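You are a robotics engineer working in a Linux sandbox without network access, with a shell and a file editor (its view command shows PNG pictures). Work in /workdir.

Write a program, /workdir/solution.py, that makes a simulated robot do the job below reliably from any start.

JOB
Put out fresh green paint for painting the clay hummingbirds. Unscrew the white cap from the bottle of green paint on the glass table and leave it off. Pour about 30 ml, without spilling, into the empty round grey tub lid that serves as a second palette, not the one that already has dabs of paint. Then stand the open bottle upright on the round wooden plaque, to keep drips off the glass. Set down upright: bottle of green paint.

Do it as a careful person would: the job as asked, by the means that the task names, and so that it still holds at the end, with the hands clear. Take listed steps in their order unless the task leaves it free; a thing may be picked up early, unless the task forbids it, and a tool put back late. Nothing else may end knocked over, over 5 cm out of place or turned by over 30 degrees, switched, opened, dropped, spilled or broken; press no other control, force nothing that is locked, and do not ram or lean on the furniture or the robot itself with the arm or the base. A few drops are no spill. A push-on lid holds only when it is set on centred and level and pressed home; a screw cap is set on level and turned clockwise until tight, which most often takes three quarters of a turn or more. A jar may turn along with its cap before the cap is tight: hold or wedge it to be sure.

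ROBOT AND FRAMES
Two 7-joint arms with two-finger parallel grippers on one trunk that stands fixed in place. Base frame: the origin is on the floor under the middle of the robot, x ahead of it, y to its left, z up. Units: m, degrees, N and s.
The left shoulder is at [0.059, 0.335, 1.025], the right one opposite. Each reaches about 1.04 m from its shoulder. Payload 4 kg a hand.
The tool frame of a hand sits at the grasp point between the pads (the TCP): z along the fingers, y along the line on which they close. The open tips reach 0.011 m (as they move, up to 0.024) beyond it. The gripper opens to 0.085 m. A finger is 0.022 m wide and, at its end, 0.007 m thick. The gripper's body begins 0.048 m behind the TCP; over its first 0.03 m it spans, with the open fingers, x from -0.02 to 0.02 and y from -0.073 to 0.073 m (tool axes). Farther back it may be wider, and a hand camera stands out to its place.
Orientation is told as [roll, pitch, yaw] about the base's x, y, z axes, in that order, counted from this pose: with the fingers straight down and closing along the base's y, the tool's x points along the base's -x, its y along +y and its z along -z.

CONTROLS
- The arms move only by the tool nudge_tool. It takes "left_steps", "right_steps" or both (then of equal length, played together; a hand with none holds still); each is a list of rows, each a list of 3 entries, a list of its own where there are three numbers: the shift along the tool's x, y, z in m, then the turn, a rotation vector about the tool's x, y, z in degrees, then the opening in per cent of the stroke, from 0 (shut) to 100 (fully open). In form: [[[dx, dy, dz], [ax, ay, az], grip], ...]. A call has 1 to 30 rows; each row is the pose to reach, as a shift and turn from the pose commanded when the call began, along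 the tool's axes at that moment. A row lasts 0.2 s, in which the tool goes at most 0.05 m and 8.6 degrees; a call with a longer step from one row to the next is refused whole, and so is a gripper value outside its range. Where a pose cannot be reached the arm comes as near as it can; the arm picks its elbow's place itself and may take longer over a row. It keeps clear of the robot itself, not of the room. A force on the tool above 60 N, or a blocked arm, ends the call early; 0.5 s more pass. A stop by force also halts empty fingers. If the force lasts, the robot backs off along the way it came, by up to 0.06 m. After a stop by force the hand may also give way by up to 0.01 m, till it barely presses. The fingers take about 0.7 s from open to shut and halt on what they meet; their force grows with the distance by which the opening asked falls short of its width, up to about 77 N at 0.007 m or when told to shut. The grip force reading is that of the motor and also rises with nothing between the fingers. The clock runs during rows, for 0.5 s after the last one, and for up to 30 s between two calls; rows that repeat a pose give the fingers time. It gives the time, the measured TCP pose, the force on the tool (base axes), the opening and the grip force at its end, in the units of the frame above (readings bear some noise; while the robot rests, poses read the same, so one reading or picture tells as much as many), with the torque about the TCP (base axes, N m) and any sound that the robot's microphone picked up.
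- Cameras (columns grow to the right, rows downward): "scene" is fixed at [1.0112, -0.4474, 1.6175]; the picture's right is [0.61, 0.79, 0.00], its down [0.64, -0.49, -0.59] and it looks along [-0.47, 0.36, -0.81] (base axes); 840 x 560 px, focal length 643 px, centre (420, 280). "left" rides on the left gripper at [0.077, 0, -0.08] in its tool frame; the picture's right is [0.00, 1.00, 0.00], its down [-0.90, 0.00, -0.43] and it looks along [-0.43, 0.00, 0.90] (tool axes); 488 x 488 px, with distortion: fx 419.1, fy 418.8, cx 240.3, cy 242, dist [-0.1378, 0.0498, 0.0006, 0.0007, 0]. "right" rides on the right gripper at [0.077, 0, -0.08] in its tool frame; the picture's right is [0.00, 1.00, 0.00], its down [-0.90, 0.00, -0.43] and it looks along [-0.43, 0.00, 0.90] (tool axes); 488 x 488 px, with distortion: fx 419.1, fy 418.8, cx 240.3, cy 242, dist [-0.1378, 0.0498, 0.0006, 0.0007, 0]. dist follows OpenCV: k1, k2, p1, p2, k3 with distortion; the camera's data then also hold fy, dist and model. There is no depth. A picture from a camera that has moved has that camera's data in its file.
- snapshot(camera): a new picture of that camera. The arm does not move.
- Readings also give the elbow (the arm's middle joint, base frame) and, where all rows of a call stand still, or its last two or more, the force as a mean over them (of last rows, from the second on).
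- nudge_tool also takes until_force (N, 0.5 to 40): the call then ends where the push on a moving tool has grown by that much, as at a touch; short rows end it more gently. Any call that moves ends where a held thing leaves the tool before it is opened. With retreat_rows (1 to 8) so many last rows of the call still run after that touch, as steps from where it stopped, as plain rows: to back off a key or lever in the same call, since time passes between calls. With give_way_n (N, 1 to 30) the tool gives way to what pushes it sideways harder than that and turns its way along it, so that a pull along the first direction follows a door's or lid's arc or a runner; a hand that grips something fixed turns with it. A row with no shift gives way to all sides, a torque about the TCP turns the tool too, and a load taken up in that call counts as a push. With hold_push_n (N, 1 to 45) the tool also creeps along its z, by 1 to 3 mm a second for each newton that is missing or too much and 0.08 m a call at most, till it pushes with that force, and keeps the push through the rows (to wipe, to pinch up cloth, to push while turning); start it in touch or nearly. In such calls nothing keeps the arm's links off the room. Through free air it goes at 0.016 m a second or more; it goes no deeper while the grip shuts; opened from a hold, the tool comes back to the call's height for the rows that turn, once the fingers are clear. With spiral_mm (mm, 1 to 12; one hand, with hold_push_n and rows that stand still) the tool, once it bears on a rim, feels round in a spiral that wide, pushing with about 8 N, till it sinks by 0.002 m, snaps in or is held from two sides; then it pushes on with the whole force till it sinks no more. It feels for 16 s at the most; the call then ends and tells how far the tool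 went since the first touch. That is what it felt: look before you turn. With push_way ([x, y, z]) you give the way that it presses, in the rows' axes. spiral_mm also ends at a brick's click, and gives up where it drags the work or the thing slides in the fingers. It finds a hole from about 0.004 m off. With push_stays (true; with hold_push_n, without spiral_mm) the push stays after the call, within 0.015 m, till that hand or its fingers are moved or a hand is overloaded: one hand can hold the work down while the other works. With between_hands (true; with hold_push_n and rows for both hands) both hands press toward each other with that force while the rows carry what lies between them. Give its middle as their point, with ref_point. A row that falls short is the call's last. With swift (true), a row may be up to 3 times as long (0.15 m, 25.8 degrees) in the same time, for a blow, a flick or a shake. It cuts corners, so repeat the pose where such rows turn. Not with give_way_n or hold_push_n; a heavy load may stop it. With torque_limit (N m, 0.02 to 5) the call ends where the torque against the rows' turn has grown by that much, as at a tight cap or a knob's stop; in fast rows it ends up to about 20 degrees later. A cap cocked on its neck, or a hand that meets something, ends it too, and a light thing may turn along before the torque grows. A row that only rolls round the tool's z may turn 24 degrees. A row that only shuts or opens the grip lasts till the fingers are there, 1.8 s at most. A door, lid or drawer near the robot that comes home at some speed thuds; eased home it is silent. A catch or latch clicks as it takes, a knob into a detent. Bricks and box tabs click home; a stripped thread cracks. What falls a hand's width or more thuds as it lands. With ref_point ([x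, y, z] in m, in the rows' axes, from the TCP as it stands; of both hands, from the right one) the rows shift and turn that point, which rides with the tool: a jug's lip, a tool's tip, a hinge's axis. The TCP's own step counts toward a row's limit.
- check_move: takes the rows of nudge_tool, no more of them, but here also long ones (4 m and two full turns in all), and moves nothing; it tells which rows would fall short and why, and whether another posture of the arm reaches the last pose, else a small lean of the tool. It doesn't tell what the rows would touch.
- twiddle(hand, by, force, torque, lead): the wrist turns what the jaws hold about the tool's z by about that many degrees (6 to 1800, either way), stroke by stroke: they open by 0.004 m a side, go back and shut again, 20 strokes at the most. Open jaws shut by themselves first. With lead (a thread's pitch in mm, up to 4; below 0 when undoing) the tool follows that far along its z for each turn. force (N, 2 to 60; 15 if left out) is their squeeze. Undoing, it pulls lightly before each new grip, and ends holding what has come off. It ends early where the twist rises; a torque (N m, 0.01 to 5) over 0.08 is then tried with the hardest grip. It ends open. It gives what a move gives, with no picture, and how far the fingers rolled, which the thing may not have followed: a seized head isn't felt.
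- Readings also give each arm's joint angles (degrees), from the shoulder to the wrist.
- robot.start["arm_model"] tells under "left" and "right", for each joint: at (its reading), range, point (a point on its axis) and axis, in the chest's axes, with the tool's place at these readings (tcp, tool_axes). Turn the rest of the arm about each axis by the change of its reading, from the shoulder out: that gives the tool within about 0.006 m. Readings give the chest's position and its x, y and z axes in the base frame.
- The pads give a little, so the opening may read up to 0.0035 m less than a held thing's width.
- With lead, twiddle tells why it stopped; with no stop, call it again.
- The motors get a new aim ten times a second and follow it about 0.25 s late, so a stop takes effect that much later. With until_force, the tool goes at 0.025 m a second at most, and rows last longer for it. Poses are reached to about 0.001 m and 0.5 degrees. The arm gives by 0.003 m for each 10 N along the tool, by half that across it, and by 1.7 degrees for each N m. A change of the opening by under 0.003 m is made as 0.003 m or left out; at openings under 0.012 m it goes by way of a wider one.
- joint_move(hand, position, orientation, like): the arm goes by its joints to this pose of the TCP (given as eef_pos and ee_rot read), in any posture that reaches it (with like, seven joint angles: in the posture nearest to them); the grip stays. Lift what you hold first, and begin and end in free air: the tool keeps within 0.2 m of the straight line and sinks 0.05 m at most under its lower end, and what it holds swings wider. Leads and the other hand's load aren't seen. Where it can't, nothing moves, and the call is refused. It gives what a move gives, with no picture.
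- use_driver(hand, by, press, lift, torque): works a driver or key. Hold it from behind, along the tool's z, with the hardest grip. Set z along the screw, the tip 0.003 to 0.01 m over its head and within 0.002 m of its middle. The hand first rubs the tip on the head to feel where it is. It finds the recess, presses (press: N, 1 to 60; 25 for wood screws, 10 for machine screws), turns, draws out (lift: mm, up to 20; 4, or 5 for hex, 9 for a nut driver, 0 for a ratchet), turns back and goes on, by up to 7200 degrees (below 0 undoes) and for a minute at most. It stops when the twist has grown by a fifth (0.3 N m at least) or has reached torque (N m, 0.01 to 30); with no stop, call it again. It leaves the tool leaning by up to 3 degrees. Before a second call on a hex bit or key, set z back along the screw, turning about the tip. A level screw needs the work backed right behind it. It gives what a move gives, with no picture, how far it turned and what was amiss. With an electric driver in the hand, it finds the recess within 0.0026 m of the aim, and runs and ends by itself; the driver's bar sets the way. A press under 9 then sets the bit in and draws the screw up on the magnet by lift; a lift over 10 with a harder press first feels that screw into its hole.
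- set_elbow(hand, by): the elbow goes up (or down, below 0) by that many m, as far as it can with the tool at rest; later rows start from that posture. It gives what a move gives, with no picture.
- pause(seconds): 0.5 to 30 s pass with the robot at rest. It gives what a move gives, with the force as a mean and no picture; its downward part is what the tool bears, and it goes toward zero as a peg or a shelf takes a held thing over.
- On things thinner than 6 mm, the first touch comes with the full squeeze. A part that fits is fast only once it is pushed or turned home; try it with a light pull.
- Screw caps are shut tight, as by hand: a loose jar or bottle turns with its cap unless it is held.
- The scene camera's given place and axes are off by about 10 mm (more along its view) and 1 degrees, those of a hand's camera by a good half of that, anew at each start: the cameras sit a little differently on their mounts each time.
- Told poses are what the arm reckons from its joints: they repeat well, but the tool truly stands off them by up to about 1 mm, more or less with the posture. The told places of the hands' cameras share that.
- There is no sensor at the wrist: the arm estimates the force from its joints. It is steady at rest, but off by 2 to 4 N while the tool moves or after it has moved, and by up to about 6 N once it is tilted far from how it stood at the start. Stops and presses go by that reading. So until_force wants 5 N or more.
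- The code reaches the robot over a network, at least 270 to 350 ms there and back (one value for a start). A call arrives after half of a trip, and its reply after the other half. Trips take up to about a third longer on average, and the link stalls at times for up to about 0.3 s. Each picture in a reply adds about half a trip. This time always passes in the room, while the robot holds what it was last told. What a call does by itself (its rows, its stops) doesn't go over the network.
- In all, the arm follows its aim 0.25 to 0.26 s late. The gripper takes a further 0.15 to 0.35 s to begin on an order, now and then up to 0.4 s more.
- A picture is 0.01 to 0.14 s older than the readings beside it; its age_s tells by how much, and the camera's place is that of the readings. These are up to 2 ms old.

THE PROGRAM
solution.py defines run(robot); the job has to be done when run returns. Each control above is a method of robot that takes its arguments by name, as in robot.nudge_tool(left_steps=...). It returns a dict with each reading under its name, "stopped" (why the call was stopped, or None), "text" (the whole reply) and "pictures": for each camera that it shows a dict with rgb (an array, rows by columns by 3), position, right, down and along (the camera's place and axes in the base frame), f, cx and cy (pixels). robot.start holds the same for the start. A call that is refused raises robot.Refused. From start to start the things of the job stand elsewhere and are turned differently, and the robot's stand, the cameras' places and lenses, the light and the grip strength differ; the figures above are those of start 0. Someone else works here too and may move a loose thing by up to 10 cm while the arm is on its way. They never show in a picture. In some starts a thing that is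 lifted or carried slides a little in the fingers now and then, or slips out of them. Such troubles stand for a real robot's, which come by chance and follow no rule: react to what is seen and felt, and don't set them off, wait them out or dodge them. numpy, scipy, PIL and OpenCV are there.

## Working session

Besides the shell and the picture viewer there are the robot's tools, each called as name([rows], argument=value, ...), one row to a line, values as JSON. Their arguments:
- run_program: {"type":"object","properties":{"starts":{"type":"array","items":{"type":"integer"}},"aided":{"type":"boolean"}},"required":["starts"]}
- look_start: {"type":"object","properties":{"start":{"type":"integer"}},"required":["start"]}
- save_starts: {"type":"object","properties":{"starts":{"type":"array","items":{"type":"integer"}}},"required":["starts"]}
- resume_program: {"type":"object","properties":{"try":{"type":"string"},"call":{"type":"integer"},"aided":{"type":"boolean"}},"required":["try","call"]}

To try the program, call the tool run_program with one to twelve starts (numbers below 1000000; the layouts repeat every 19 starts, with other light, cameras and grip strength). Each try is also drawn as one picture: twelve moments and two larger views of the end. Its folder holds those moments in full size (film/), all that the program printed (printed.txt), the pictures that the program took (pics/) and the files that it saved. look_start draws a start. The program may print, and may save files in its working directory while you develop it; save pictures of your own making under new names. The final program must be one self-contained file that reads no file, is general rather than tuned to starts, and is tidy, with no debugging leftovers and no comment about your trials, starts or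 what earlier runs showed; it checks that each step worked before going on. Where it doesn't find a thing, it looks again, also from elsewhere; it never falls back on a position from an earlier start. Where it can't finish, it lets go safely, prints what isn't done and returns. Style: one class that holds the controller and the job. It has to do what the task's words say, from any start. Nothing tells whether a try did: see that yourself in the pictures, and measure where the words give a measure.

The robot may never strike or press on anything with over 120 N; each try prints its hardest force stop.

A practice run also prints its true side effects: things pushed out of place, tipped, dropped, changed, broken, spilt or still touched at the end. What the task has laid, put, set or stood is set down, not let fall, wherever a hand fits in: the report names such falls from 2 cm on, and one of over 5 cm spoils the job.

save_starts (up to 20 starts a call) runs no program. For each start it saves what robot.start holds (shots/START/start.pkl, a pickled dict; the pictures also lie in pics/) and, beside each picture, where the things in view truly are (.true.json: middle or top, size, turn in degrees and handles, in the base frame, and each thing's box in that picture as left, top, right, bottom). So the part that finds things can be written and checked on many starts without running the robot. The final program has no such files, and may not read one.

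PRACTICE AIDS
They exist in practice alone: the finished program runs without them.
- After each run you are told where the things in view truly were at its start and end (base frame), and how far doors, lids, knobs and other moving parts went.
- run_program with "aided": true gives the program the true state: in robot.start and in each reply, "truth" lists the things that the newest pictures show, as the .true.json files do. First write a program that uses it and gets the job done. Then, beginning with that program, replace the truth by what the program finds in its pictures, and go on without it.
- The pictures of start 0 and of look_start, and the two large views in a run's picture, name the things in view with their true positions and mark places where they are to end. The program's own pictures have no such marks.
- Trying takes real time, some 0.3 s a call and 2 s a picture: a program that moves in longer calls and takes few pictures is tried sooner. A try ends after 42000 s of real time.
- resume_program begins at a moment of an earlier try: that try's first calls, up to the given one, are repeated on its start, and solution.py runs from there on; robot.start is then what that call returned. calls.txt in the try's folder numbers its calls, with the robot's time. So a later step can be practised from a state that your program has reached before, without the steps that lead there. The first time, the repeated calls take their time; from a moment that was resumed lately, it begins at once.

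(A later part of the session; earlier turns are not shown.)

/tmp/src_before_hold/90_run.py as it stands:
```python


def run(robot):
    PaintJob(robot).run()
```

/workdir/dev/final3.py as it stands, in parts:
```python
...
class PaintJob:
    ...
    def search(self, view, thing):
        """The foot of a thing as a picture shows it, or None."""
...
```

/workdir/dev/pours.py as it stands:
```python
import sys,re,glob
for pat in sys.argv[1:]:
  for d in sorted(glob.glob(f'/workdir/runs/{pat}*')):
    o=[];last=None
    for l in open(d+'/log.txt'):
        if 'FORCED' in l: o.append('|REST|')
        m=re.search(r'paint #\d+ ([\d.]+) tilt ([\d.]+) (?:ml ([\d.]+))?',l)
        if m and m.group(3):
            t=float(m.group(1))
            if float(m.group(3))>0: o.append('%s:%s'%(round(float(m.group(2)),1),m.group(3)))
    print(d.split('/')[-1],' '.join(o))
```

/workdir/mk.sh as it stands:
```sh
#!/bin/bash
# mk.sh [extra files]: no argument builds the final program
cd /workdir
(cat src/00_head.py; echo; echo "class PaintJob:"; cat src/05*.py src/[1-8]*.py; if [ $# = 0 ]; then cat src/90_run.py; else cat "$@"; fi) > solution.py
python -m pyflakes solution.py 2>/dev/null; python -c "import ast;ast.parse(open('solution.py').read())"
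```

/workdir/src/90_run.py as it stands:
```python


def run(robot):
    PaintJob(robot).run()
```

run_program(starts=[97,72,77,108], aided=true)

```text
start 97: the program ran to its end; ended at 313 s after 154 calls; force stops 0; side effects: none; picture: runs/035_start97/film.png
truly, at the start (base frame, m): bottle of green paint middle [0.691, -0.131, 0.801], turned 73.0 degrees; spare tub lid middle [0.797, 0.203, 0.745], turned -165.0 degrees; round wooden plaque middle [0.794, -0.351, 0.746], turned 90.0 degrees; bottle cap middle [0.691, -0.131, 0.857], turned 73.0 degrees
truly, at the end (base frame, m): bottle of green paint middle [0.796, -0.349, 0.813], turned 74.0 degrees; spare tub lid middle [0.797, 0.203, 0.745], turned -165.0 degrees; round wooden plaque middle [0.794, -0.351, 0.746], turned 90.0 degrees; bottle cap middle [0.958, -0.18, 0.857], turned -100.0 degrees; bottle cap middle [0.955, -0.245, 0.857], turned -80.0 degrees; bottle of orange paint middle [0.958, -0.18, 0.801], turned -100.0 degrees; bottle of yellow paint middle [0.955, -0.245, 0.801], turned -80.0 degrees; bottle cap middle [1.012, -0.235, 0.857], turned -70.0 degrees; bottle of blue paint middle [1.012, -0.235, 0.801], turned -70.0 degrees; turntable plate middle [1.02, -0.43, 0.787], turned to -0.0 degrees (shut 0.0, open 360.0); used-up paint tub middle [0.95, -0.555, 0.755], turned 20.0 degrees; painting turntable middle [1.02, -0.43, 0.76], turned 0.0 degrees
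truly, parts that move: turntable plate turns from 0 (shut) to 360 (open) degrees: -0 at the start, -0 to -0 on the way, -0 at the end; ink pad lid turns from 0 (shut) to 180 (open) degrees: -0 at the start, -0 to -0 on the way, -0 at the end
Done. About 31 ml of paint are in the lid.

start 72: the program ran to its end; ended at 298 s after 150 calls; force stops 0; side effects: none; picture: runs/035_start72/film.png
truly, at the start (base frame, m): bottle of green paint middle [0.846, -0.095, 0.801], turned 171.0 degrees; spare tub lid middle [0.792, 0.241, 0.745], turned 179.0 degrees; round wooden plaque middle [0.801, -0.277, 0.746], turned -88.0 degrees; bottle cap middle [0.846, -0.095, 0.857], turned 171.0 degrees
truly, at the end (base frame, m): bottle of green paint middle [0.804, -0.274, 0.813], turned 169.0 degrees; spare tub lid middle [0.792, 0.241, 0.745], turned 179.0 degrees; round wooden plaque middle [0.801, -0.277, 0.746], turned -88.0 degrees; bottle cap middle [0.958, -0.13, 0.857], turned -100.0 degrees; bottle cap middle [0.955, -0.195, 0.857], turned -80.0 degrees; bottle of yellow paint middle [0.955, -0.195, 0.801], turned -80.0 degrees; bottle of orange paint middle [0.958, -0.13, 0.801], turned -100.0 degrees; bottle cap middle [1.012, -0.185, 0.857], turned -70.0 degrees; bottle of blue paint middle [1.012, -0.185, 0.801], turned -70.0 degrees; turntable plate middle [1.02, -0.38, 0.787], turned to -0.0 degrees (shut 0.0, open 360.0); used-up paint tub middle [0.95, -0.505, 0.755], turned 20.0 degrees; painting turntable middle [1.02, -0.38, 0.76], turned 0.0 degrees
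truly, parts that move: turntable plate turns from 0 (shut) to 360 (open) degrees: -0 at the start, -0 to -0 on the way, -0 at the end; ink pad lid turns from 0 (shut) to 180 (open) degrees: -0 at the start, -0 to -0 on the way, -0 at the end
Done. About 29 ml of paint are in the lid.

start 77: the program ran to its end; ended at 301 s after 148 calls; force stops 0; side effects: none; picture: runs/035_start77/film.png
truly, at the start (base frame, m): bottle of green paint middle [0.731, -0.215, 0.801], turned -50.0 degrees; spare tub lid middle [0.902, 0.04, 0.745], turned -168.0 degrees; round wooden plaque middle [0.742, -0.367, 0.746], turned 3.0 degrees; bottle cap middle [0.731, -0.215, 0.857], turned -50.0 degrees
truly, at the end (base frame, m): bottle of green paint middle [0.739, -0.367, 0.813], turned -27.0 degrees; spare tub lid middle [0.902, 0.04, 0.745], turned -168.0 degrees; round wooden plaque middle [0.742, -0.367, 0.746], turned 3.0 degrees; bottle cap middle [0.958, -0.23, 0.857], turned -100.0 degrees; bottle cap middle [0.955, -0.295, 0.857], turned -80.0 degrees; bottle of yellow paint middle [0.955, -0.295, 0.801], turned -80.0 degrees; bottle of orange paint middle [0.958, -0.23, 0.801], turned -100.0 degrees; bottle cap middle [1.012, -0.285, 0.857], turned -70.0 degrees; bottle of blue paint middle [1.012, -0.285, 0.801], turned -70.0 degrees; turntable plate middle [1.02, -0.48, 0.787], turned to -0.0 degrees (shut 0.0, open 360.0); used-up paint tub middle [0.95, -0.605, 0.755], turned 20.0 degrees; painting turntable middle [1.02, -0.48, 0.76], turned 0.0 degrees
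truly, parts that move: turntable plate turns from 0 (shut) to 360 (open) degrees: -0 at the start, -0 to -0 on the way, -0 at the end; ink pad lid turns from 0 (shut) to 180 (open) degrees: -0 at the start, -0 to -0 on the way, -0 at the end
Done. About 29 ml of paint are in the lid.

start 108: the program ran to its end; ended at 298 s after 154 calls; force stops 0; side effects: none; picture: runs/035_start108/film.png
truly, at the start (base frame, m): bottle of green paint middle [0.829, 0.019, 0.801], turned 12.0 degrees; spare tub lid middle [0.684, 0.306, 0.745], turned -77.0 degrees; round wooden plaque middle [0.806, -0.394, 0.746], turned -127.0 degrees; bottle cap middle [0.829, 0.019, 0.857], turned 12.0 degrees; wooden stirring stick middle [0.918, 0.239, 0.814], turned 8.0 degrees
truly, at the end (base frame, m): bottle of green paint middle [0.807, -0.392, 0.813], turned -19.0 degrees; spare tub lid middle [0.684, 0.306, 0.745], turned -77.0 degrees; round wooden plaque middle [0.806, -0.394, 0.746], turned -127.0 degrees; bottle cap middle [0.908, -0.18, 0.857], turned -100.0 degrees; bottle cap middle [0.905, -0.245, 0.857], turned -80.0 degrees; bottle cap middle [0.962, -0.235, 0.857], turned -70.0 degrees; bottle of orange paint middle [0.908, -0.18, 0.801], turned -100.0 degrees; bottle of yellow paint middle [0.905, -0.245, 0.801], turned -80.0 degrees; turntable plate middle [0.97, -0.43, 0.787], turned to -0.0 degrees (shut 0.0, open 360.0); bottle of blue paint middle [0.962, -0.235, 0.801], turned -70.0 degrees; used-up paint tub middle [0.9, -0.555, 0.755], turned 20.0 degrees; painting turntable middle [0.97, -0.43, 0.76], turned 0.0 degrees
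truly, parts that move: turntable plate turns from 0 (shut) to 360 (open) degrees: -0 at the start, -0 to -0 on the way, -0 at the end; ink pad lid turns from 0 (shut) to 180 (open) degrees: -0 at the start, -0 to -0 on the way, -0 at the end
Done. About 30 ml of paint are in the lid.
```

```bash
cd /workdir; ./mk.sh; python dev/pours.py 035; for r in runs/035*; do echo $r; grep -h "EXC\|STOP twiddle\|> release" $r/log.txt | cut -c1-120; python - <<EOF
import re
e=[(abs(float(m.group(1))-float(m.group(2))),l.strip()[:150]) for l in open('$r/log.txt') for m in [re.search(r'hold #.* tilt ([\d.]+) ([\d.]+)',l)] if m]
print('  worst lean error %.1f'%max(e)[0],max(e)[1])
EOF
done
```

```text
035_start108 87.0:0.9 88.2:6.8 88.8:12.5 89.4:16.7 90.5:20.9 91.0:26.1 45.0:30.3
035_start72 87.0:3.1 88.2:9.4 89.0:14.9 89.9:19.9 90.5:23.3 90.9:26.9 45.0:28.9
035_start77 90.0:5.9 90.9:19.0 90.9:26.1 45.0:28.7
035_start97 90.0:1.8 91.2:8.5 91.6:14.2 92.4:18.8 93.2:23.1 93.3:25.8 93.7:28.1 45.0:30.8
runs/035_start108
  > release 56.3 call 29
    STOP twiddle 144.6 it has come off its thread and is still held
  > release 287.4 call 148
  worst lean error 1.4 hold #12 51.5 op 0.0428 slid [-0.0, -0.2, 0.2] lean [-0.0, -1.2, 0.0] [0.59] err [-1.3, -0.6, -0.5] tilt 1.4 0
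runs/035_start72
  > release 60.5 call 31
    STOP twiddle 148.1 it has come off its thread and is still held
  > release 287.6 call 144
  worst lean error 1.1 hold #60 260.4 op 0.0416 slid [-6.1, -1.2, 1.7] lean [0.0, -1.9, -0.0] [0.59] err [-1.2, -1.0, -0.7] tilt 1.1 0
runs/035_start77
  > release 59.4 call 31
    STOP twiddle 150.0 it has come off its thread and is still held
  > release 290.2 call 142
  worst lean error 1.7 hold #61 271.6 op 0.0413 slid [-7.1, 0.0, -1.7] lean [0.0, -5.0, -0.0] [0.62] err [3.6, 0.2, -0.7] tilt 1.7 0
runs/035_start97
  > release 60.6 call 29
    STOP twiddle 152.4 it has come off its thread and is still held
  > release 301.7 call 148
  worst lean error 0.6 hold #69 301.7 op 0.0415 slid [-4.3, -1.6, -3.0] lean [-0.0, -1.9, -0.0] [0.71] err [-0.3, 1.7, -0.7] tilt 0.4 1
```

```bash
cd /workdir; ./mk.sh; cp solution.py dev/final4.py; awk 'length>120' solution.py | wc -l; wc -l solution.py; python -m py_compile solution.py && echo ok; grep -n "open(\|np.save\|imwrite\|pickle\|truth" solution.py
```

```text
0
1036 solution.py
ok
```

```bash
cd /workdir; sed -n 1,420p solution.py
```

```text
"""Uncap the green paint, pour 30 ml into the spare tub lid, stand the bottle on the plaque."""
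import cv2
import numpy as np
from scipy.spatial.transform import Rotation

UP = np.array([0.0, 0.0, 1.0])
TABLE = 0.74
CLEAR = TABLE + 0.27  # an empty hand passes over everything at this height
FINGERS_DOWN = np.diag([-1.0, 1.0, -1.0])
OTHER = {"left": "right", "right": "left"}
INWARD = {"left": -1, "right": 1}
THINGS = ("lid", "plaque", "bottle")

# Sizes of the things, in m.
RADIUS = {"bottle": 0.023, "lid": 0.063, "plaque": 0.045, "cap": 0.0135}
BOTTLE_HEIGHT, MOUTH_RADIUS, CAP_FOOT, PLAQUE_HEIGHT = 0.123, 0.011, 0.107, 0.012

# Outlines: convex parts from the foot up, each as rings of (radius, height).
BODY = [[(0.0215, 0.0), (0.0228, 0.005), (0.0228, 0.0782)],
        [(0.0228, 0.0782), (0.0228, 0.0816)],
        [(0.0228, 0.0816), (0.0228, 0.088), (0.0222, 0.091), (0.017, 0.0974), (0.012, 0.1015)],
        [(0.0134, 0.103), (0.0134, 0.1044)]]
CAP = [[(0.0139, 0.108), (0.0139, 0.125), (0.0134, 0.1268)]]
NECK = [[(0.0105, 0.1046), (0.0105, 0.1235)], [(0.0095, 0.1235)]]
OUTLINES = {"lid": [[(0.0595, 0.0014), (0.0633, 0.0075)]],
            "plaque": [[(0.0447, 0.002), (0.0447, 0.011)], [(0.044, 0.0118)]]}

# Colours: the middle and the tolerance of lightness (against the picture's), warmth and greenness.
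COLOURS = {"white": ((0.85, 0.0, 0.0), (0.45, 0.18, 0.06)),
           "pale green": ((0.15, 0.0, 0.19), (0.45, 0.22, 0.07)),
           "label": ((0.15, 0.12, 0.01), (0.50, 0.22, 0.04)),
           "grey": ((0.55, 0.0, 0.02), (0.40, 0.16, 0.04)),
           "paint": ((-0.4, 0.0, 0.9), (1.1, 0.60, 0.55)),
           "wood": ((0.50, 0.45, 0.07), (0.30, 0.18, 0.025))}
FLOOR = (0.83, 0.06)  # warmth and greenness
# The score for outline and colour from which a thing counts as seen at a new place.
SURE = {"lid": 0.48, "plaque": 0.36, "bottle": 0.25}

# The paint is thick and lies in a round puddle: its area in cm2 is PUDDLE * ml ** 0.8.
DOSE, PUDDLE = 30.0, 4.95
AFTERFLOW = 1.5  # ml that still come while the bottle is tilted back
SHORTFALL = 5.0  # ml that are too few to top up, as thick paint starts from rest with a gush

# The grasps: the bottle is held from the side with the camera on top, the cap from above.
GRASP_HEIGHT, GRASP_PITCH, GRASP_DEPTH = 0.060, 12.0, 0.003
CAP_GRASP_HEIGHT = 0.132
CARRY_HEIGHT = 0.024
# The way in to the bottle: how far back, how far up and how far pitched the hand is at each look.
APPROACH = [(0.10, 0.14, 30), (0.09, 0.08, 22), (0.07, 0.04, 15), (0.04, 0.012, 12), (0.0, 0.0, 12)]
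OPEN, AROUND_CAP, ON_BOTTLE, ON_CAP = 100.0, 55.0, 35.0, 20.0
SAFE_TILT, FULL_TILT = 45.0, 140.0

# Points on the outline of a hand that holds the bottle, in tool axes.
HAND = np.array(
    [[x, y, 0.02] for x in (-0.011, 0.011) for y in (-0.032, 0.032)]
    + [[x, y, z] for x in (-0.02, 0.02) for y in (-0.068, 0.068) for z in (-0.035, -0.1)]
    + [[x, y, z] for x in (-0.06, 0.1) for y in (-0.02, 0.02) for z in (-0.075, -0.115)]
    + [[0.085, y, -0.14] for y in (-0.047, 0.047)]
    + [[x, y, z] for x in (-0.035, 0.035) for y in (-0.035, 0.035) for z in (-0.15, -0.31)])


def unit(v):
    return np.asarray(v, float) / np.linalg.norm(v)


def level(heading):
    """The level unit vector with this heading in degrees."""
    return np.array([np.cos(np.radians(heading)), np.sin(np.radians(heading)), 0.0])


def bearing(v):
    return np.degrees(np.arctan2(v[1], v[0]))


def turn(axis, degrees):
    return Rotation.from_rotvec(np.asarray(axis, float) * degrees, degrees=True).as_matrix()


def turn_between(a, b):
    """The rotation vector in degrees, in the axes of a, that leads from a to b."""
    return Rotation.from_matrix(a.T @ b).as_rotvec(degrees=True)


def pointing(heading, pitch):
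    """Tool axes with the fingers along a heading, pitched down, and the camera on top."""
    z = turn(np.cross(UP, level(heading)), pitch) @ level(heading)
    y = np.cross(level(heading), UP)
    return np.column_stack([np.cross(y, z), y, z])


def ring(radius, height, count):
    angles = np.linspace(0, 2 * np.pi, count, endpoint=False)
    return np.column_stack([radius * np.cos(angles), radius * np.sin(angles), np.full(count, height)])


def ramp(value, zero, one):
    """0 at zero, 1 at one, straight in between."""
    return np.clip((value - zero) / (one - zero), 0, 1)


def tones(rgb):
    """Lightness, warmth and greenness as logarithms. The last two do not depend on the exposure."""
    red, green, blue = np.moveaxis(np.log(rgb + 8), -1, 0)
    return (red + green + blue) / 3, red - blue, green - (red + blue) / 2


def from_segment(points, a, b):
    """The level distance of points from the segment between a and b."""
    share = np.clip((points - a)[:, :2] @ (b - a)[:2] / (apart(a, b) ** 2 + 1e-9), 0, 1)
    return apart(points, a + share[:, None] * (b - a))


def at_height(point, z):
    return np.array([point[0], point[1], z])


def apart(a, b):
    """The level distance between points."""
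    return np.linalg.norm(np.asarray(a)[..., :2] - np.asarray(b)[..., :2], axis=-1)


class PaintJob:
    """Sees, plans and moves. One hand holds the bottle, the other unscrews the cap and watches."""

    def __init__(self, robot):
        self.robot, self.state = robot, robot.start
        self.grips = dict.fromkeys(OTHER, OPEN)
        self.shoulders = {hand: np.add(robot.start["arm_model"][hand]["point"][1], robot.start["chest position"])
                          for hand in OTHER}
        self.gains = {camera: self.white_balance(picture) for camera, picture in robot.start["pictures"].items()}
        self.holder, self.in_hand, self.lifted, self.tilt = None, None, False, 0.0
        self.capped, self.pouring, self.poured, self.stood = True, False, False, False
        self.front, self.millilitres, self.last_tilt = None, 0.0, SAFE_TILT + 18
        self.start_belief()

    # ----------------------------------------------------------------- cameras

    def look(self, camera):
        return self.view_of(camera, self.robot.snapshot(camera=camera)["pictures"][camera])

    @staticmethod
    def white_balance(picture):
        """The gains that give the wooden floor, the warmest large surface in a picture, its own colour."""
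        _, warmth, greenness = tones(cv2.GaussianBlur(np.asarray(picture["rgb"], np.float32), (0, 0), 2))
        low, high = np.percentile(warmth, (85, 95))
        floor = (warmth >= low) & (warmth <= high)
        warm = np.clip(warmth[floor].mean() - FLOOR[0], -0.25, 0.25)
        green = np.clip(greenness[floor].mean() - FLOOR[1], -0.04, 0.04)
        return np.exp([green / 3 - warm / 2, -2 * green / 3, green / 3 + warm / 2]).astype(np.float32)

    def view_of(self, camera, picture):
        """A balanced and smoothed picture with its camera's data."""
        axes = np.column_stack([picture[key] for key in ("right", "down", "along")])
        rgb = cv2.GaussianBlur(np.asarray(picture["rgb"], np.float32) * self.gains[camera], (0, 0), 0.9)
        return {"camera": camera, "rgb": rgb, "light": np.median(tones(rgb[::4, ::4])[0]),
                "eye": np.array(picture["position"], float), "axes": Rotation.from_matrix(axes).as_matrix(),
                "focal": np.array([picture["f"], picture.get("fy", picture["f"])]),
                "centre": np.array([picture["cx"], picture["cy"]]), "dist": picture.get("dist", np.zeros(5))}

    def mounted(self, view):
        """The place and the axes of a view's camera, corrected by what is known of its mount."""
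        mount = self.belief[self.slots[view["camera"]]]
        return view["eye"] + view["axes"] @ mount[:3], view["axes"] @ Rotation.from_rotvec(mount[3:]).as_matrix()

    def project(self, view, points):
        eye, axes = self.mounted(view)
        local = (points - eye) @ axes
        x, y = np.moveaxis(local[..., :2] / np.maximum(local[..., 2:], 1e-3), -1, 0).clip(-2, 2)
        k1, k2, p1, p2, k3 = view["dist"]
        r2 = x * x + y * y
        gain = 1 + r2 * (k1 + r2 * (k2 + r2 * k3))
        bent = (x * gain + 2 * p1 * x * y + p2 * (r2 + 2 * x * x), y * gain + 2 * p2 * x * y + p1 * (r2 + 2 * y * y))
        return np.stack(bent, -1) * view["focal"] + view["centre"]

    @staticmethod
    def sample(view, pixels):
        """The colours at the pixels, NaN outside the picture."""
        flat = pixels.reshape(-1, 2).astype(np.float32)
        padded = np.pad(flat, ((0, -len(flat) % 1024), (0, 0))).reshape(-1, 1024, 2)
        colours = cv2.remap(view["rgb"], padded, None, cv2.INTER_LINEAR, borderValue=(np.nan,) * 3)
        return colours.reshape(-1, 3)[:len(flat)].reshape(pixels.shape[:-1] + (3,))

    def colours_at(self, view, points):
        return self.sample(view, self.project(view, points))

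    def find_front(self, views):
        """The x of the dark bar that runs under the glass, about 0.025 m behind its front edge, or None."""
        xs = np.arange(0.45, 0.90, 0.004)
        strips = []
        for view in views:
            x, y = np.meshgrid(xs, view["eye"][1] + np.arange(-0.2, 0.2, 0.004), indexing="ij")
            strips.append(self.colours_at(view, np.stack([x, y, np.full_like(x, TABLE - 0.012)], -1))[..., 0])
        red = np.log(np.median(np.nan_to_num(np.hstack(strips), nan=255.0), axis=1) + 12)
        depth = np.median(red) - np.convolve(red, np.ones(7) / 7, "valid")
        return float(xs[3 + depth.argmax()]) if depth.max() > 0.25 else None

    # ---------------------------------------------------------------- outlines

    def outline(self, view, parts, foot, axes):
        """The visible edge points of a round thing in its own axes, and their normals in the picture."""
        points, normals, hulls = [], [], []
        for part in reversed(parts):
            local = np.vstack([ring(radius, height, 48) for radius, height in part])
            pixels = self.project(view, foot + local @ axes.T).astype(np.float32)
            order = cv2.convexHull(pixels, returnPoints=False).ravel()
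            loop = np.append(order, order[0])
            sides = np.diff(pixels[loop], axis=0)
            lengths = np.linalg.norm(sides, axis=1) + 1e-6
            ends = np.cumsum(lengths)
            stations = np.arange(0, ends[-1], max(ends[-1] / 90, 2.0))
            side = np.searchsorted(ends, stations)
            share = (1 - (ends[side] - stations) / lengths[side])[:, None]
            edge = pixels[loop[side]] + share * sides[side]
            shown = [all(cv2.pointPolygonTest(hull, (float(u), float(v)), True) < -1.5 for hull in hulls)
                     for u, v in edge]
            points.append((local[loop[side]] * (1 - share) + local[loop[side + 1]] * share)[shown])
            normals.append((sides[side][:, ::-1] * [1, -1] / lengths[side, None])[shown])
            hulls.append(pixels[order])
        return np.vstack(points), np.vstack(normals)

    def edge_strength(self, view, pixels, normals, width):
        step = self.sample(view, pixels + width * normals) - self.sample(view, pixels - width * normals)
        return np.linalg.norm(step, axis=-1) / np.exp(view["light"])

    def fit_outline(self, view, parts, foot, axes, motions):
        """Lays an outline on the picture's edges by an ever narrower random search.

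        Each motion is a shift of the foot and a turn in degrees about it: the first reach of the search.
        Returns the foot, the axes and the share of the outline that is seen.
        """
        chance, spread = np.random.default_rng(0), 0.6 * np.eye(len(motions))
        for _ in range(3 * len(motions)):
            points, normals = self.outline(view, parts, foot, axes)
            trials = np.vstack([np.zeros(len(motions)), chance.standard_normal((250, len(motions))) @ spread.T])
            steps = trials @ motions
            turned = Rotation.from_rotvec(steps[:, 3:], degrees=True).as_matrix() @ axes
            pixels = self.project(view, (foot + steps[:, :3])[:, None] + points @ turned.transpose(0, 2, 1))
            width = np.clip(np.abs(pixels - pixels[0]).mean() / 2.5, 1.2, 8.0)
            strength = np.sqrt(self.edge_strength(view, pixels, normals, width).clip(0, 1.5))
            usual = np.nansum(strength) / max(np.isfinite(strength).sum(), 1)  # for points outside the picture
            best = np.argsort(-np.nan_to_num(strength, nan=usual).mean(1))[:20]
            foot, axes = foot + steps[best[0], :3], turned[best[0]]
            scatter = trials[best] - trials[best[0]]
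            spread = np.linalg.cholesky(scatter.T @ scatter / len(best) + 0.05 * spread @ spread.T)
        return foot, axes, self.support(view, parts, foot, axes)

    def support(self, view, parts, foot, axes):
        """The share of an outline that lies on an edge."""
        points, normals = self.outline(view, parts, foot, axes)
        pixels = self.project(view, foot + points @ axes.T)
        offsets = np.arange(-4, 4.1, 1.0)[:, None, None]
        strength = np.nan_to_num(self.edge_strength(view, pixels + offsets * normals, normals, 1.2))
        across = strength[3:6].max(0)
        along = self.edge_strength(view, pixels, normals[:, ::-1] * [1, -1], 1.2)
        on_edge = (across > 0.05) & (across > 3 * along) & (across > 1.3 * np.minimum(strength[0], strength[-1]))
        return float(np.mean(on_edge & (across >= 0.9 * strength[1:-1].max(0))))

    def parts_of(self, thing):
        return BODY + (CAP if self.capped else NECK) if thing == "bottle" else OUTLINES[thing]

    def fit_standing(self, view, thing, foot, reach=0.012):
        """Fits an upright thing near foot: across the line of sight and, by its size, along it."""
        parts = self.parts_of(thing)
        ray = foot + parts[-1][-1][1] * UP - self.mounted(view)[0]
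        across = unit(np.cross(ray, view["axes"][:, 1]))
        shifts = (reach * across, reach * unit(np.cross(ray, across)), 0.06 * ray)
        foot, _, support = self.fit_outline(view, parts, foot, np.eye(3), [[*shift, 0, 0, 0] for shift in shifts])
        return foot, support

    # ------------------------------------------------- places and camera mounts

    def start_belief(self):
        """Sets up a Kalman filter over the errors of the camera mounts and the places of the things."""
        self.slots = {name: slice(6 * i, 6 * i + 6) for i, name in enumerate(("left", "right", "scene"))}
        self.slots.update({name: slice(18 + 2 * i, 20 + 2 * i) for i, name in enumerate(RADIUS)})
        self.belief = np.zeros(18 + 2 * len(RADIUS))
        sigmas = ([0.0035] * 3 + [0.006] * 3) * 2 + [0.008] * 3 + [0.012] * 3 + [1.0] * 2 * len(RADIUS)
        self.spread = np.diag(np.square(sigmas))
        self.heights = {}

    @property
    def places(self):
        """The foot of each thing that has been found."""
        return {thing: at_height(self.belief[self.slots[thing]], z) for thing, z in self.heights.items()}

    def assume(self, thing, foot, sigma=0.1):
        """Forgets what was seen of a thing's place and takes it to be near foot."""
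        slot = self.slots[thing]
        self.belief[slot], self.heights[thing] = foot[:2], foot[2]
        self.spread[slot, :] = self.spread[:, slot] = 0
        self.spread[slot, slot] = np.eye(2) * sigma ** 2

    def note(self, view, thing, foot):
        """Takes in a sighting, unless its height is amiss. One that contradicts the earlier ones replaces them."""
        ray = foot + self.parts_of(thing)[-1][-1][1] * UP - self.mounted(view)[0]
        model = np.zeros((3, len(self.belief)))
        model[:2, self.slots[thing]] = np.eye(2)
        model[:, self.slots[view["camera"]]] = np.hstack([-view["axes"], np.cross(ray, view["axes"].T).T])
        noise = np.eye(3) * (0.0007 + 0.002 * np.linalg.norm(ray)) ** 2 + np.outer(ray, ray) * 0.02 ** 2
        doubt = model @ self.spread @ model.T + noise
        on_plaque = thing == "bottle" and "plaque" in self.places and apart(foot, self.places["plaque"]) < 0.035
        height = TABLE + on_plaque * PLAQUE_HEIGHT
        if (foot[2] - height) ** 2 > 16 * doubt[2, 2]:
            return False
        miss = foot - at_height(self.belief[self.slots[thing]], height)
        if self.heights.get(thing) != height or miss @ np.linalg.solve(doubt, miss) > 20:
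            self.assume(thing, at_height(foot, height))
        gain = self.spread @ model.T @ np.linalg.inv(model @ self.spread @ model.T + noise)
        self.belief += gain @ (foot - self.places[thing])
        self.spread -= gain @ model @ self.spread
        return True

    # ----------------------------------------------------------------- finding

    def share_of(self, view, points, colour):
        """The share of the points, along the last axis but one, that show a colour."""
        middle, tolerance = COLOURS[colour]
        seen = np.stack(tones(self.colours_at(view, points)), -1) - [view["light"], 0, 0]
        return np.nan_to_num(ramp(np.abs(seen - middle) / tolerance, 1.6, 1.0).prod(-1)).mean(-1)

    def likeness(self, view, thing, feet):
        """From 0 to 1: how well the colours agree with the thing standing at each of the feet."""
        feet = feet[:, None]
        if thing != "bottle":
            radius, colour = RADIUS[thing], "grey" if thing == "lid" else "wood"
            height = OUTLINES[thing][-1][-1][1]
            inside = np.vstack([ring(radius * share, height, int(16 * share + 0.5)) for share in (0.3, 0.6, 0.85)])
            around = self.share_of(view, feet + ring(radius + 0.009, height / 2, 16), colour)
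            share = self.share_of(view, feet + inside, colour)
            if thing == "lid" and self.pouring:
                share = share + self.share_of(view, feet + inside, "paint")
            return share * (1 - 0.7 * around)
        facing = np.arctan2(*(view["eye"] - feet)[..., 1::-1].T).T + np.linspace(-1, 1, 7)
        outward = np.stack([np.cos(facing), np.sin(facing), 0 * facing], -1)
        shoulder = self.share_of(view, feet + 0.021 * outward + 0.092 * UP, "pale green")
        label = self.share_of(view, feet + 0.023 * outward + 0.070 * UP, "label")
        if self.capped:
            top = self.share_of(view, feet + ring(0.008, 0.127, 7), "white")
        else:
            top = self.share_of(view, feet + 0.0105 * outward + 0.114 * UP, "pale green")
        return shoulder * (0.4 + 0.6 * label) * (0.2 + 0.8 * top)

    def search(self, view, thing):
        """The foot of a thing as a picture shows it, or None."""
        known = self.places.get(thing)
        middle, span = ([0.78, 0, TABLE], (0.27, 0.58)) if known is None else (known, (0.25, 0.25))
        x, y = np.meshgrid(np.arange(-span[0], span[0], 0.005), np.arange(-span[1], span[1], 0.005))
        feet = middle + np.column_stack([x.ravel(), y.ravel(), np.zeros(x.size)])
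        scores = self.likeness(view, thing, feet)
        starts = [] if known is None else [known]
        while len(starts) < 4 and scores.max() > 0.3:
            distances = apart(feet, feet[scores.argmax()])
            starts.append(np.average(feet, axis=0, weights=scores ** 6 * (distances < 0.02)))
            scores[distances < 0.04] = 0
        found = [(-1.0, None)]
        for start in starts:
            foot, support = self.fit_standing(view, thing, start)
            score = support * self.likeness(view, thing, foot[None])[0]
            in_place = known is not None and apart(foot, known) < 0.015 and support > 0.46
            if (score > SURE[thing] or in_place) and abs(foot[2] - TABLE) < 0.06:
                found.append((score, foot))
        return max(found, key=lambda option: option[0])[1]

    def sight(self, view, thing):
        """Looks for a thing in a picture and notes its place. Returns whether it is there."""
        foot = self.search(view, thing)
        return foot is not None and self.note(view, thing, foot)

    def overlook(self, hand, target):
        """A picture of a place on the table from well above it."""
        heading = 0.7 * bearing(target - self.shoulders[hand])
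        poses = [self.camera_pose(target, heading, *how) for how in ((62, 0.48), (52, 0.52), (42, 0.62), (35, 0.75))]
        self.travel(hand, *min(poses, key=lambda pose: self.strain(hand, [pose])))
        return self.look(hand)

    def find(self, thing):
        """Looks for a thing where it was last seen, then with the scene camera, then all over the table."""
        free = [hand for hand in OTHER if hand != self.holder]

        def seen_at(target):
            hand = min(free, key=lambda hand: apart(target, self.shoulders[hand]))
            return self.sight(self.overlook(hand, target), thing)

        if thing in self.places and seen_at(self.places[thing]):
            return
        self.heights.pop(thing, None)
        for x, y in ((0.75, 0.0), (0.75, -0.3), (0.75, 0.3), (0.9, 0.15), (0.9, -0.15)):
            if self.sight(self.look("scene"), thing) and seen_at(self.places[thing]):
                return
            self.heights.pop(thing, None)
            if seen_at(np.array([x, y, TABLE])):
                return
        raise RuntimeError(f"the {thing} is not found")

    def puddle_area(self, view):
        """The area of the paint in the lid in cm2. Its hull takes in what reflections wash out."""
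        steps = np.arange(-0.06, 0.0601, 0.0005)
        x, y = np.meshgrid(steps, steps)
        colours = self.colours_at(view, self.places["lid"] + np.stack([x, y, np.full_like(x, 0.003)], -1))
        green = np.nan_to_num(tones(colours)[2]) * (np.hypot(x, y) < 0.06)
        brush = cv2.getStructuringElement(cv2.MORPH_ELLIPSE, (15, 15))
        paint = cv2.morphologyEx((green > 0.16).astype(np.uint8), cv2.MORPH_OPEN, brush)
        patches = cv2.findContours(paint, cv2.RETR_EXTERNAL, cv2.CHAIN_APPROX_NONE)[0]
        if not patches or green[paint > 0].max() < 0.45:
            return 0.0
        return cv2.contourArea(cv2.convexHull(max(patches, key=cv2.contourArea))) * 0.05 ** 2

    # ------------------------------------------------------------------ motion

    def call(self, control, **arguments):
        self.state = getattr(self.robot, control)(**arguments)
        return self.state

    def pose(self, hand):
        axes = Rotation.from_euler("xyz", self.state[hand + "_ee_rot"], degrees=True).as_matrix()
        return np.array(self.state[hand + "_eef_pos"], float), axes @ FINGERS_DOWN

    def follow(self, hand, poses, **options):
        """Plays the poses as rows. Returns why it was stopped, or None."""
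        for first in range(0, len(poses), 30):
```

```bash
cd /workdir; sed -n 420,740p solution.py
```

```text
        for first in range(0, len(poses), 30):
            place, axes = self.pose(hand)
            rows = [[(axes.T @ (p - place)).tolist(), turn_between(axes, r).tolist(), self.grips[hand]]
                    for p, r in poses[first:first + 30]]
            stopped = self.call("nudge_tool", **{hand + "_steps": rows}, **options)["stopped"]
            if stopped:
                return stopped
        return None

    def line(self, hand, place, axes, step, degrees):
        """Poses on the straight way to a pose, eased at both ends."""
        start, start_axes = self.pose(hand)
        spin = turn_between(start_axes, axes)
        rows = int(max(np.linalg.norm(place - start) / step, np.linalg.norm(spin) / degrees)) + 2
        shares = np.cumsum(np.minimum(np.minimum(np.arange(rows), np.arange(rows)[::-1]) + 0.5, 1.0))
        return [(start + (place - start) * s, start_axes @ turn(spin, s)) for s in shares / shares[-1]]

    def is_at(self, hand, place, axes, within=0.004):
        now, now_axes = self.pose(hand)
        return np.linalg.norm(now - place) < within and np.linalg.norm(turn_between(now_axes, axes)) < 2.5

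    def move(self, hand, place, axes=None, step=0.035, degrees=7.0):
        """A straight move that has to arrive."""
        axes = self.pose(hand)[1] if axes is None else axes
        for _ in range(2):
            stopped = self.follow(hand, self.line(hand, place, axes, step, degrees))
            if stopped:
                raise RuntimeError(f"the {hand} hand was stopped: {stopped}")
            if self.is_at(hand, place, axes):
                return
        raise RuntimeError(f"the {hand} hand does not reach {np.round(place, 3)}")

    def rise(self, hand, z):
        """Takes an empty hand up to a height, drawing it in where the arm would be too short."""
        place, axes = self.pose(hand)
        if place[2] < z - 0.01:
            place = at_height(place, z)
            while self.stretch(hand, place, axes) > 0.70:
                place = place + 0.01 * level(bearing(self.shoulders[hand] - place))
            self.follow(hand, self.line(hand, place, axes, 0.035, 7.0))

    def travel(self, hand, place, axes):
        """Brings an empty hand to a pose by way of the free air over the things."""
        other = OTHER[hand]
        if other != self.holder and np.linalg.norm(self.pose(other)[0] - place) < 0.3:
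            self.swing(other, *self.camera_pose(np.array([0.7, -0.45 * INWARD[other], TABLE]), 0, 64, 0.56))
        self.swing(hand, place, axes)

    def swing(self, hand, place, axes):
        self.rise(hand, CLEAR)
        above = at_height(place, max(place[2], CLEAR))
        while self.stretch(hand, above, axes) > 0.71:
            above = above + 0.01 * level(bearing(self.shoulders[hand] - above))
        angles = Rotation.from_matrix(axes @ FINGERS_DOWN).as_euler("xyz", degrees=True)
        try:
            self.call("joint_move", hand=hand, position=above.tolist(), orientation=angles.tolist(),
                      like=[0, 45, 0, 90, 0, 0, 0])
        except self.robot.Refused:
            self.move(hand, above, axes)
        if not self.is_at(hand, place, axes):
            self.move(hand, place, axes)

    def grip(self, hand, opening):
        self.grips[hand] = opening
        self.call("nudge_tool", **{hand + "_steps": [[[0, 0, 0], [0, 0, 0], opening]]})

    def holds(self, hand, thing):
        """Whether the fingers are shut on something as wide as the thing."""
        opening = self.state[hand + "_opening"]
        return -0.008 < opening - 2 * RADIUS[thing] < 0.004 and opening > self.grips[hand] / 100 * 0.085 + 0.003

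    def lower_to_touch(self, hand, expected):
        """Lowers the hand till what it holds stands. Returns how far above the expected height it did."""
        place, axes = self.pose(hand)
        for _ in range(4):
            rows = self.line(hand, at_height(place, expected - 0.008), axes, 0.002, 5.0)
            stopped = self.follow(hand, rows, until_force=6.0)
            if not stopped or self.pose(hand)[0][2] < expected + 0.004:
                break
        return self.pose(hand)[0][2] - expected

    # ---------------------------------------------------------------- planning

    def stretch(self, hand, place, axes):
        """The distance from the shoulder to the wrist at a pose of the tool."""
        return np.linalg.norm(place - 0.31 * axes[:, 2] - self.shoulders[hand], axis=-1)

    def strain(self, hand, poses):
        """0 for poses in easy reach, growing toward the arm's limits, infinite past them."""
        spans = np.array([self.stretch(hand, *pose) for pose in poses])
        if spans.max() > 0.728 or spans.min() < 0.27:
            return np.inf
        return (max(spans.max() - 0.66, 0) / 0.06) ** 2 + (max(0.36 - spans.min(), 0) / 0.06) ** 2

    @staticmethod
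    def grasp_pose(foot, heading, back=0.0, up=0.0, pitch=GRASP_PITCH):
        """The pose that holds a bottle standing at foot, or one on the way there."""
        return foot + (GRASP_HEIGHT + up) * UP - (GRASP_DEPTH + back) * level(heading), pointing(heading, pitch)

    def plan_heading(self, hand, foot):
        """The cost and the heading of the best side grasp at foot."""
        radial = bearing(foot - self.shoulders[hand])
        options = []
        for heading in radial + INWARD[hand] * np.arange(-25, 46, 5):
            poses = [self.grasp_pose(foot, heading, *way) for way in APPROACH]
            options.append((self.strain(hand, poses) + ((heading - 0.7 * radial) / 40) ** 2, heading))
        return min(options)

    def free_spots(self, radius, clearances):
        """Places for a round thing on the front strip of the glass, well inside its edge and clear of others."""
        x, y = np.meshgrid(self.front + np.arange(radius, 0.126, 0.01), np.arange(-0.46, 0.501, 0.01))
        spots = np.column_stack([x.ravel(), y.ravel(), np.full(x.size, TABLE)])
        for thing, clearance in clearances.items():
            if thing in self.places:
                spots = spots[apart(spots, self.places[thing]) > RADIUS[thing] + clearance]
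        return spots

    def plan_standing(self, hand, cost):
        """The free spot for the bottle with the least cost that the hand reaches, and its heading."""
        spots = self.free_spots(RADIUS["bottle"], {"lid": 0.045, "plaque": 0.045, "cap": 0.07})
        costs = np.array([cost(spot) for spot in spots])
        for index in np.argsort(costs):
            strain, heading = self.plan_heading(hand, spots[index])
            if np.isfinite(costs[index]) and strain < 2.5:
                return spots[index], heading
        raise RuntimeError("there is no free spot for the bottle in reach")

    def cap_strain(self, hand, foot):
        return self.strain(hand, [(foot + (CAP_GRASP_HEIGHT + 0.04) * UP, FINGERS_DOWN)])

    def camera_pose(self, target, heading, elevation, distance):
        """The pose in which a hand's camera looks at the target along a heading, from this high and far."""
        axes = pointing(heading, elevation - 25.5)
        eye = target - distance * pointing(heading, elevation)[:, 2]
        return eye - axes @ [0.077, 0.0, -0.081], axes

    @staticmethod
    def pour_pose(lid, toward, tilt, in_hand):
        """The lowest safe pose with the bottle tilted toward a heading and its lip over the lid's middle.

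        in_hand is the bottle's foot and its axes in the tool frame: x away from the palm, z to the mouth.
        toward is that heading together with the side of the hand that it lies on, +1 for the left.
        """
        heading, side = toward
        foot, bottle_axes = in_hand
        ahead = level(heading - 90 * side)
        axes = turn(ahead, -side * tilt) @ np.column_stack([ahead, np.cross(UP, ahead), UP]) @ bottle_axes.T
        lip = axes @ (foot + bottle_axes @ [0, side * MOUTH_RADIUS, BOTTLE_HEIGHT])
        heel = axes @ (foot + bottle_axes @ [0, side * RADIUS["bottle"], 0])
        lowest = min((HAND @ axes.T)[:, 2].min(), heel[2], lip[2])
        return at_height(lid - lip, TABLE + CARRY_HEIGHT - lowest), axes

    def nominal_in_hand(self):
        place, axes = self.grasp_pose(np.zeros(3), 0.0)
        return -axes.T @ place, axes.T

    def intrusion(self, points, target):
        """The cost of reaching into the low space behind a target, where other things stand."""
        depths = np.maximum(points[:, 0] - max(target[0], self.front + 0.12), 0)
        return (np.max(depths * (points[:, 2] < TABLE + 0.16)) / 0.03) ** 2

    def plan_watch(self, hand, target, heading, elevation, nearest):
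        """The cost and the pose of the best close look at a target, roughly along a heading."""
        options = []
        for aside in (-20, -10, 0, 10, 20):
            for farther in (0.0, 0.04, 0.08, 0.13):
                place, axes = self.camera_pose(target + 0.015 * UP, heading + aside, elevation, nearest + farther)
                cost = self.strain(hand, [(place, axes)]) + self.intrusion(place + HAND @ axes.T, target)
                options.append((cost + 5 * farther + (aside / 30) ** 2, (place, axes)))
        return min(options, key=lambda option: option[0])

    def plan_pour(self, hand):
        """The cost, the way to tilt and the other hand's watching pose of the best pour."""
        lid, side = self.places["lid"], INWARD[hand]
        options = []
        for heading in side * np.arange(85, 161, 5):
            poses = [self.pour_pose(lid, (heading, side), tilt, self.nominal_in_hand()) for tilt in (0, 60, 90, 120)]
            heel = lid - BOTTLE_HEIGHT * level(heading)
            cost = self.strain(hand, poses) + self.intrusion(heel[None], lid) + ((side * heading - 115) / 40) ** 2
            watching, pose = self.plan_watch(OTHER[hand], lid, heading + 180 - 10 * side, 46, 0.27)
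            options.append((cost + watching, (heading, side), pose))
        return min(options, key=lambda option: option[0])

    # ------------------------------------------------------ handling the bottle

    def best_hand(self, cost):
        """The hand with the lower cost. Changing hands counts against it."""
        hand = min(OTHER, key=lambda hand: cost(hand) + (8 if hand != (self.holder or "right") else 0))
        if not np.isfinite(cost(hand)):
            raise RuntimeError("neither hand reaches far enough")
        return hand

    def approach(self, hand):
        """Closes in on the bottle, looking at each step. Backs out and returns False if it isn't where it was."""
        foot = self.places["bottle"]
        heading = self.plan_heading(hand, foot)[1]
        self.travel(hand, *self.grasp_pose(foot, heading, *APPROACH[0]))
        way_back = []
        for way in APPROACH[1:] + [None]:
            seen = self.sight(self.look(hand), "bottle")
            if not seen or apart(foot, self.places["bottle"]) > (0.007 if way is None else 0.015):
                for pose in reversed(way_back):
                    self.move(hand, *pose)
                if not seen:
                    self.find("bottle")
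                return False
            if way is not None:
                foot = self.places["bottle"]
                way_back.append(self.pose(hand))
                self.move(hand, *self.grasp_pose(foot, heading, *way), step=0.025)
        return True

    def take_bottle(self, wanted=None):
        """Gets the bottle into a hand, if need be into the wanted one by way of the table."""
        for _ in range(8):
            if self.holder and wanted in (None, self.holder):
                return
            if self.holder:
                self.put_bottle_down(lambda spot: self.plan_heading(wanted, spot)[0])
            foot = self.places["bottle"]
            in_reach = wanted and np.isfinite(self.plan_heading(wanted, foot)[0])
            hand = wanted if in_reach else self.best_hand(lambda hand: self.plan_heading(hand, foot)[0])
            if self.approach(hand):
                self.close_on_bottle(hand)
        raise RuntimeError("the bottle could not be taken")

    def close_on_bottle(self, hand):
        self.holder, self.in_hand = hand, self.nominal_in_hand()
        self.grip(hand, ON_BOTTLE)
        place, axes = self.pose(hand)
        foot = self.places["bottle"]
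        centred = foot - axes[:, 1] * (axes[:, 1] @ (foot - place))
        self.assume("bottle", at_height(centred, foot[2]), 0.002)
        self.sight(self.look(hand), "bottle")
        self.check_firm_hold()

    def bottle_pose(self):
        """The foot and the axes of the bottle in the hand."""
        place, axes = self.pose(self.holder)
        return place + axes @ self.in_hand[0], axes @ self.in_hand[1]

    def holding_pose(self, foot, heading):
        """The pose of the hand in which the bottle is upright at foot."""
        axes = turn(UP, heading) @ self.in_hand[1].T
        return foot - axes @ self.in_hand[0], axes

    def colours_agree(self, view, foot, axes):
        """From 0 to 1: how far the held bottle's near side is green and white where this pose would have it."""
        top = (RADIUS["cap"], False) if self.capped else (0.0105, True)
        bands = {0.088: (0.0226, True), 0.0945: (0.0195, True), 0.1044: (0.0122, False), 0.111: top, 0.121: top}
        hits = {True: [], False: []}
        for height, (radius, green) in bands.items():
            greenness = tones(self.colours_at(view, foot + ring(radius, height, 24)[8:17] @ axes.T))[2]
            hits[green] += list((greenness[np.isfinite(greenness)] > 0.08) == green)
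        return np.prod([np.mean(found or 0.5) for found in hits.values()])

    def check_hold(self):
        """Makes sure that the bottle is in the fingers and measures how it lies there. Returns whether it could.

        A fit counts by its edges and colours, and less the farther it is turned from the last one.
        """
        if not self.holds(self.holder, "bottle"):
            raise RuntimeError("the bottle is not in the fingers")
        view = self.look(self.holder)
        place, axes = self.pose(self.holder)
        foot, bottle_axes = self.bottle_pose()
        ahead, across, along = bottle_axes.T
        motions = [[*0.008 * ahead, 0, 0, 0], [*0.003 * across, 0, 0, 0], [*0.008 * along, 0, 0, 0],
                   [*-0.09 * np.radians(8) * ahead, *8 * across]]
        seen, to_beat = False, 0.22
        for sunk, lean in ((0, 0), (0.008, -4), (0.016, -8), (0, 6), (0.02, 0)):
            leaning = turn(across, lean) @ bottle_axes
            start = foot + GRASP_HEIGHT * (along - leaning[:, 2]) - sunk * along
            fitted, fitted_axes, support = self.fit_outline(view, self.parts_of("bottle"), start, leaning, motions)
            turned = np.linalg.norm(turn_between(bottle_axes, fitted_axes))
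            score = support * self.colours_agree(view, fitted, fitted_axes) * ramp(turned, 24, 8)
            if score > to_beat:
                self.in_hand = axes.T @ (fitted - place), axes.T @ fitted_axes
                seen, to_beat = True, score + 0.03
            if score > 0.5:
                break
        return seen

    def slide(self):
        """How far the bottle has shifted or turned in the fingers, as a share of what a firm hold allows."""
        foot, axes = self.in_hand
        proper_foot, proper_axes = self.nominal_in_hand()
        shift = np.linalg.norm(foot - proper_foot + GRASP_HEIGHT * (axes - proper_axes)[:, 2])
        return max(shift / 0.014, np.linalg.norm(turn_between(axes, proper_axes)) / 10)

    def check_firm_hold(self, slack=1.0):
        if not self.check_hold():
            raise RuntimeError("the bottle is not seen in the fingers")
        if self.slide() > slack:
            raise RuntimeError("the bottle has slid in the fingers")

    def carry(self, goal, heading, check):
        """Carries the bottle upright and low to over a place, along the free front of the table."""
        foot, axes = self.bottle_pose()
        start, first = at_height(foot, TABLE + CARRY_HEIGHT), bearing(axes[:, 0])
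        goal = at_height(goal, start[2])
        if abs(foot[2] - start[2]) > 0.004:
            self.lifted = True
            self.move(self.holder, *self.holding_pose(start, first), step=0.01)
            check()
        corners = [start, goal]
        if apart(start, goal) > 0.12:
            corners[1:1] = [np.minimum(corner, [self.front + 0.16, np.inf, np.inf]) for corner in (start, goal)]
        done, length = 0.0, np.linalg.norm(np.diff(corners, axis=0), axis=1).sum()
        for a, b in zip(corners, corners[1:]):
            legs = int(np.ceil(apart(a, b) / 0.12))
            for leg in range(1, legs + 1):
                done += apart(a, b) / legs
                pose = self.holding_pose(a + (b - a) * leg / legs, first + (heading - first) * done / length)
                self.move(self.holder, *pose, step=0.02, degrees=3.0)
                check()

    def set_down(self, goal):
        """Lowers the upright bottle onto goal. Returns whether it came to stand at that height."""
        heading = bearing(self.bottle_pose()[1][:, 0])
        self.move(self.holder, *self.holding_pose(goal + 0.010 * UP, heading), step=0.008, degrees=3.0)
```

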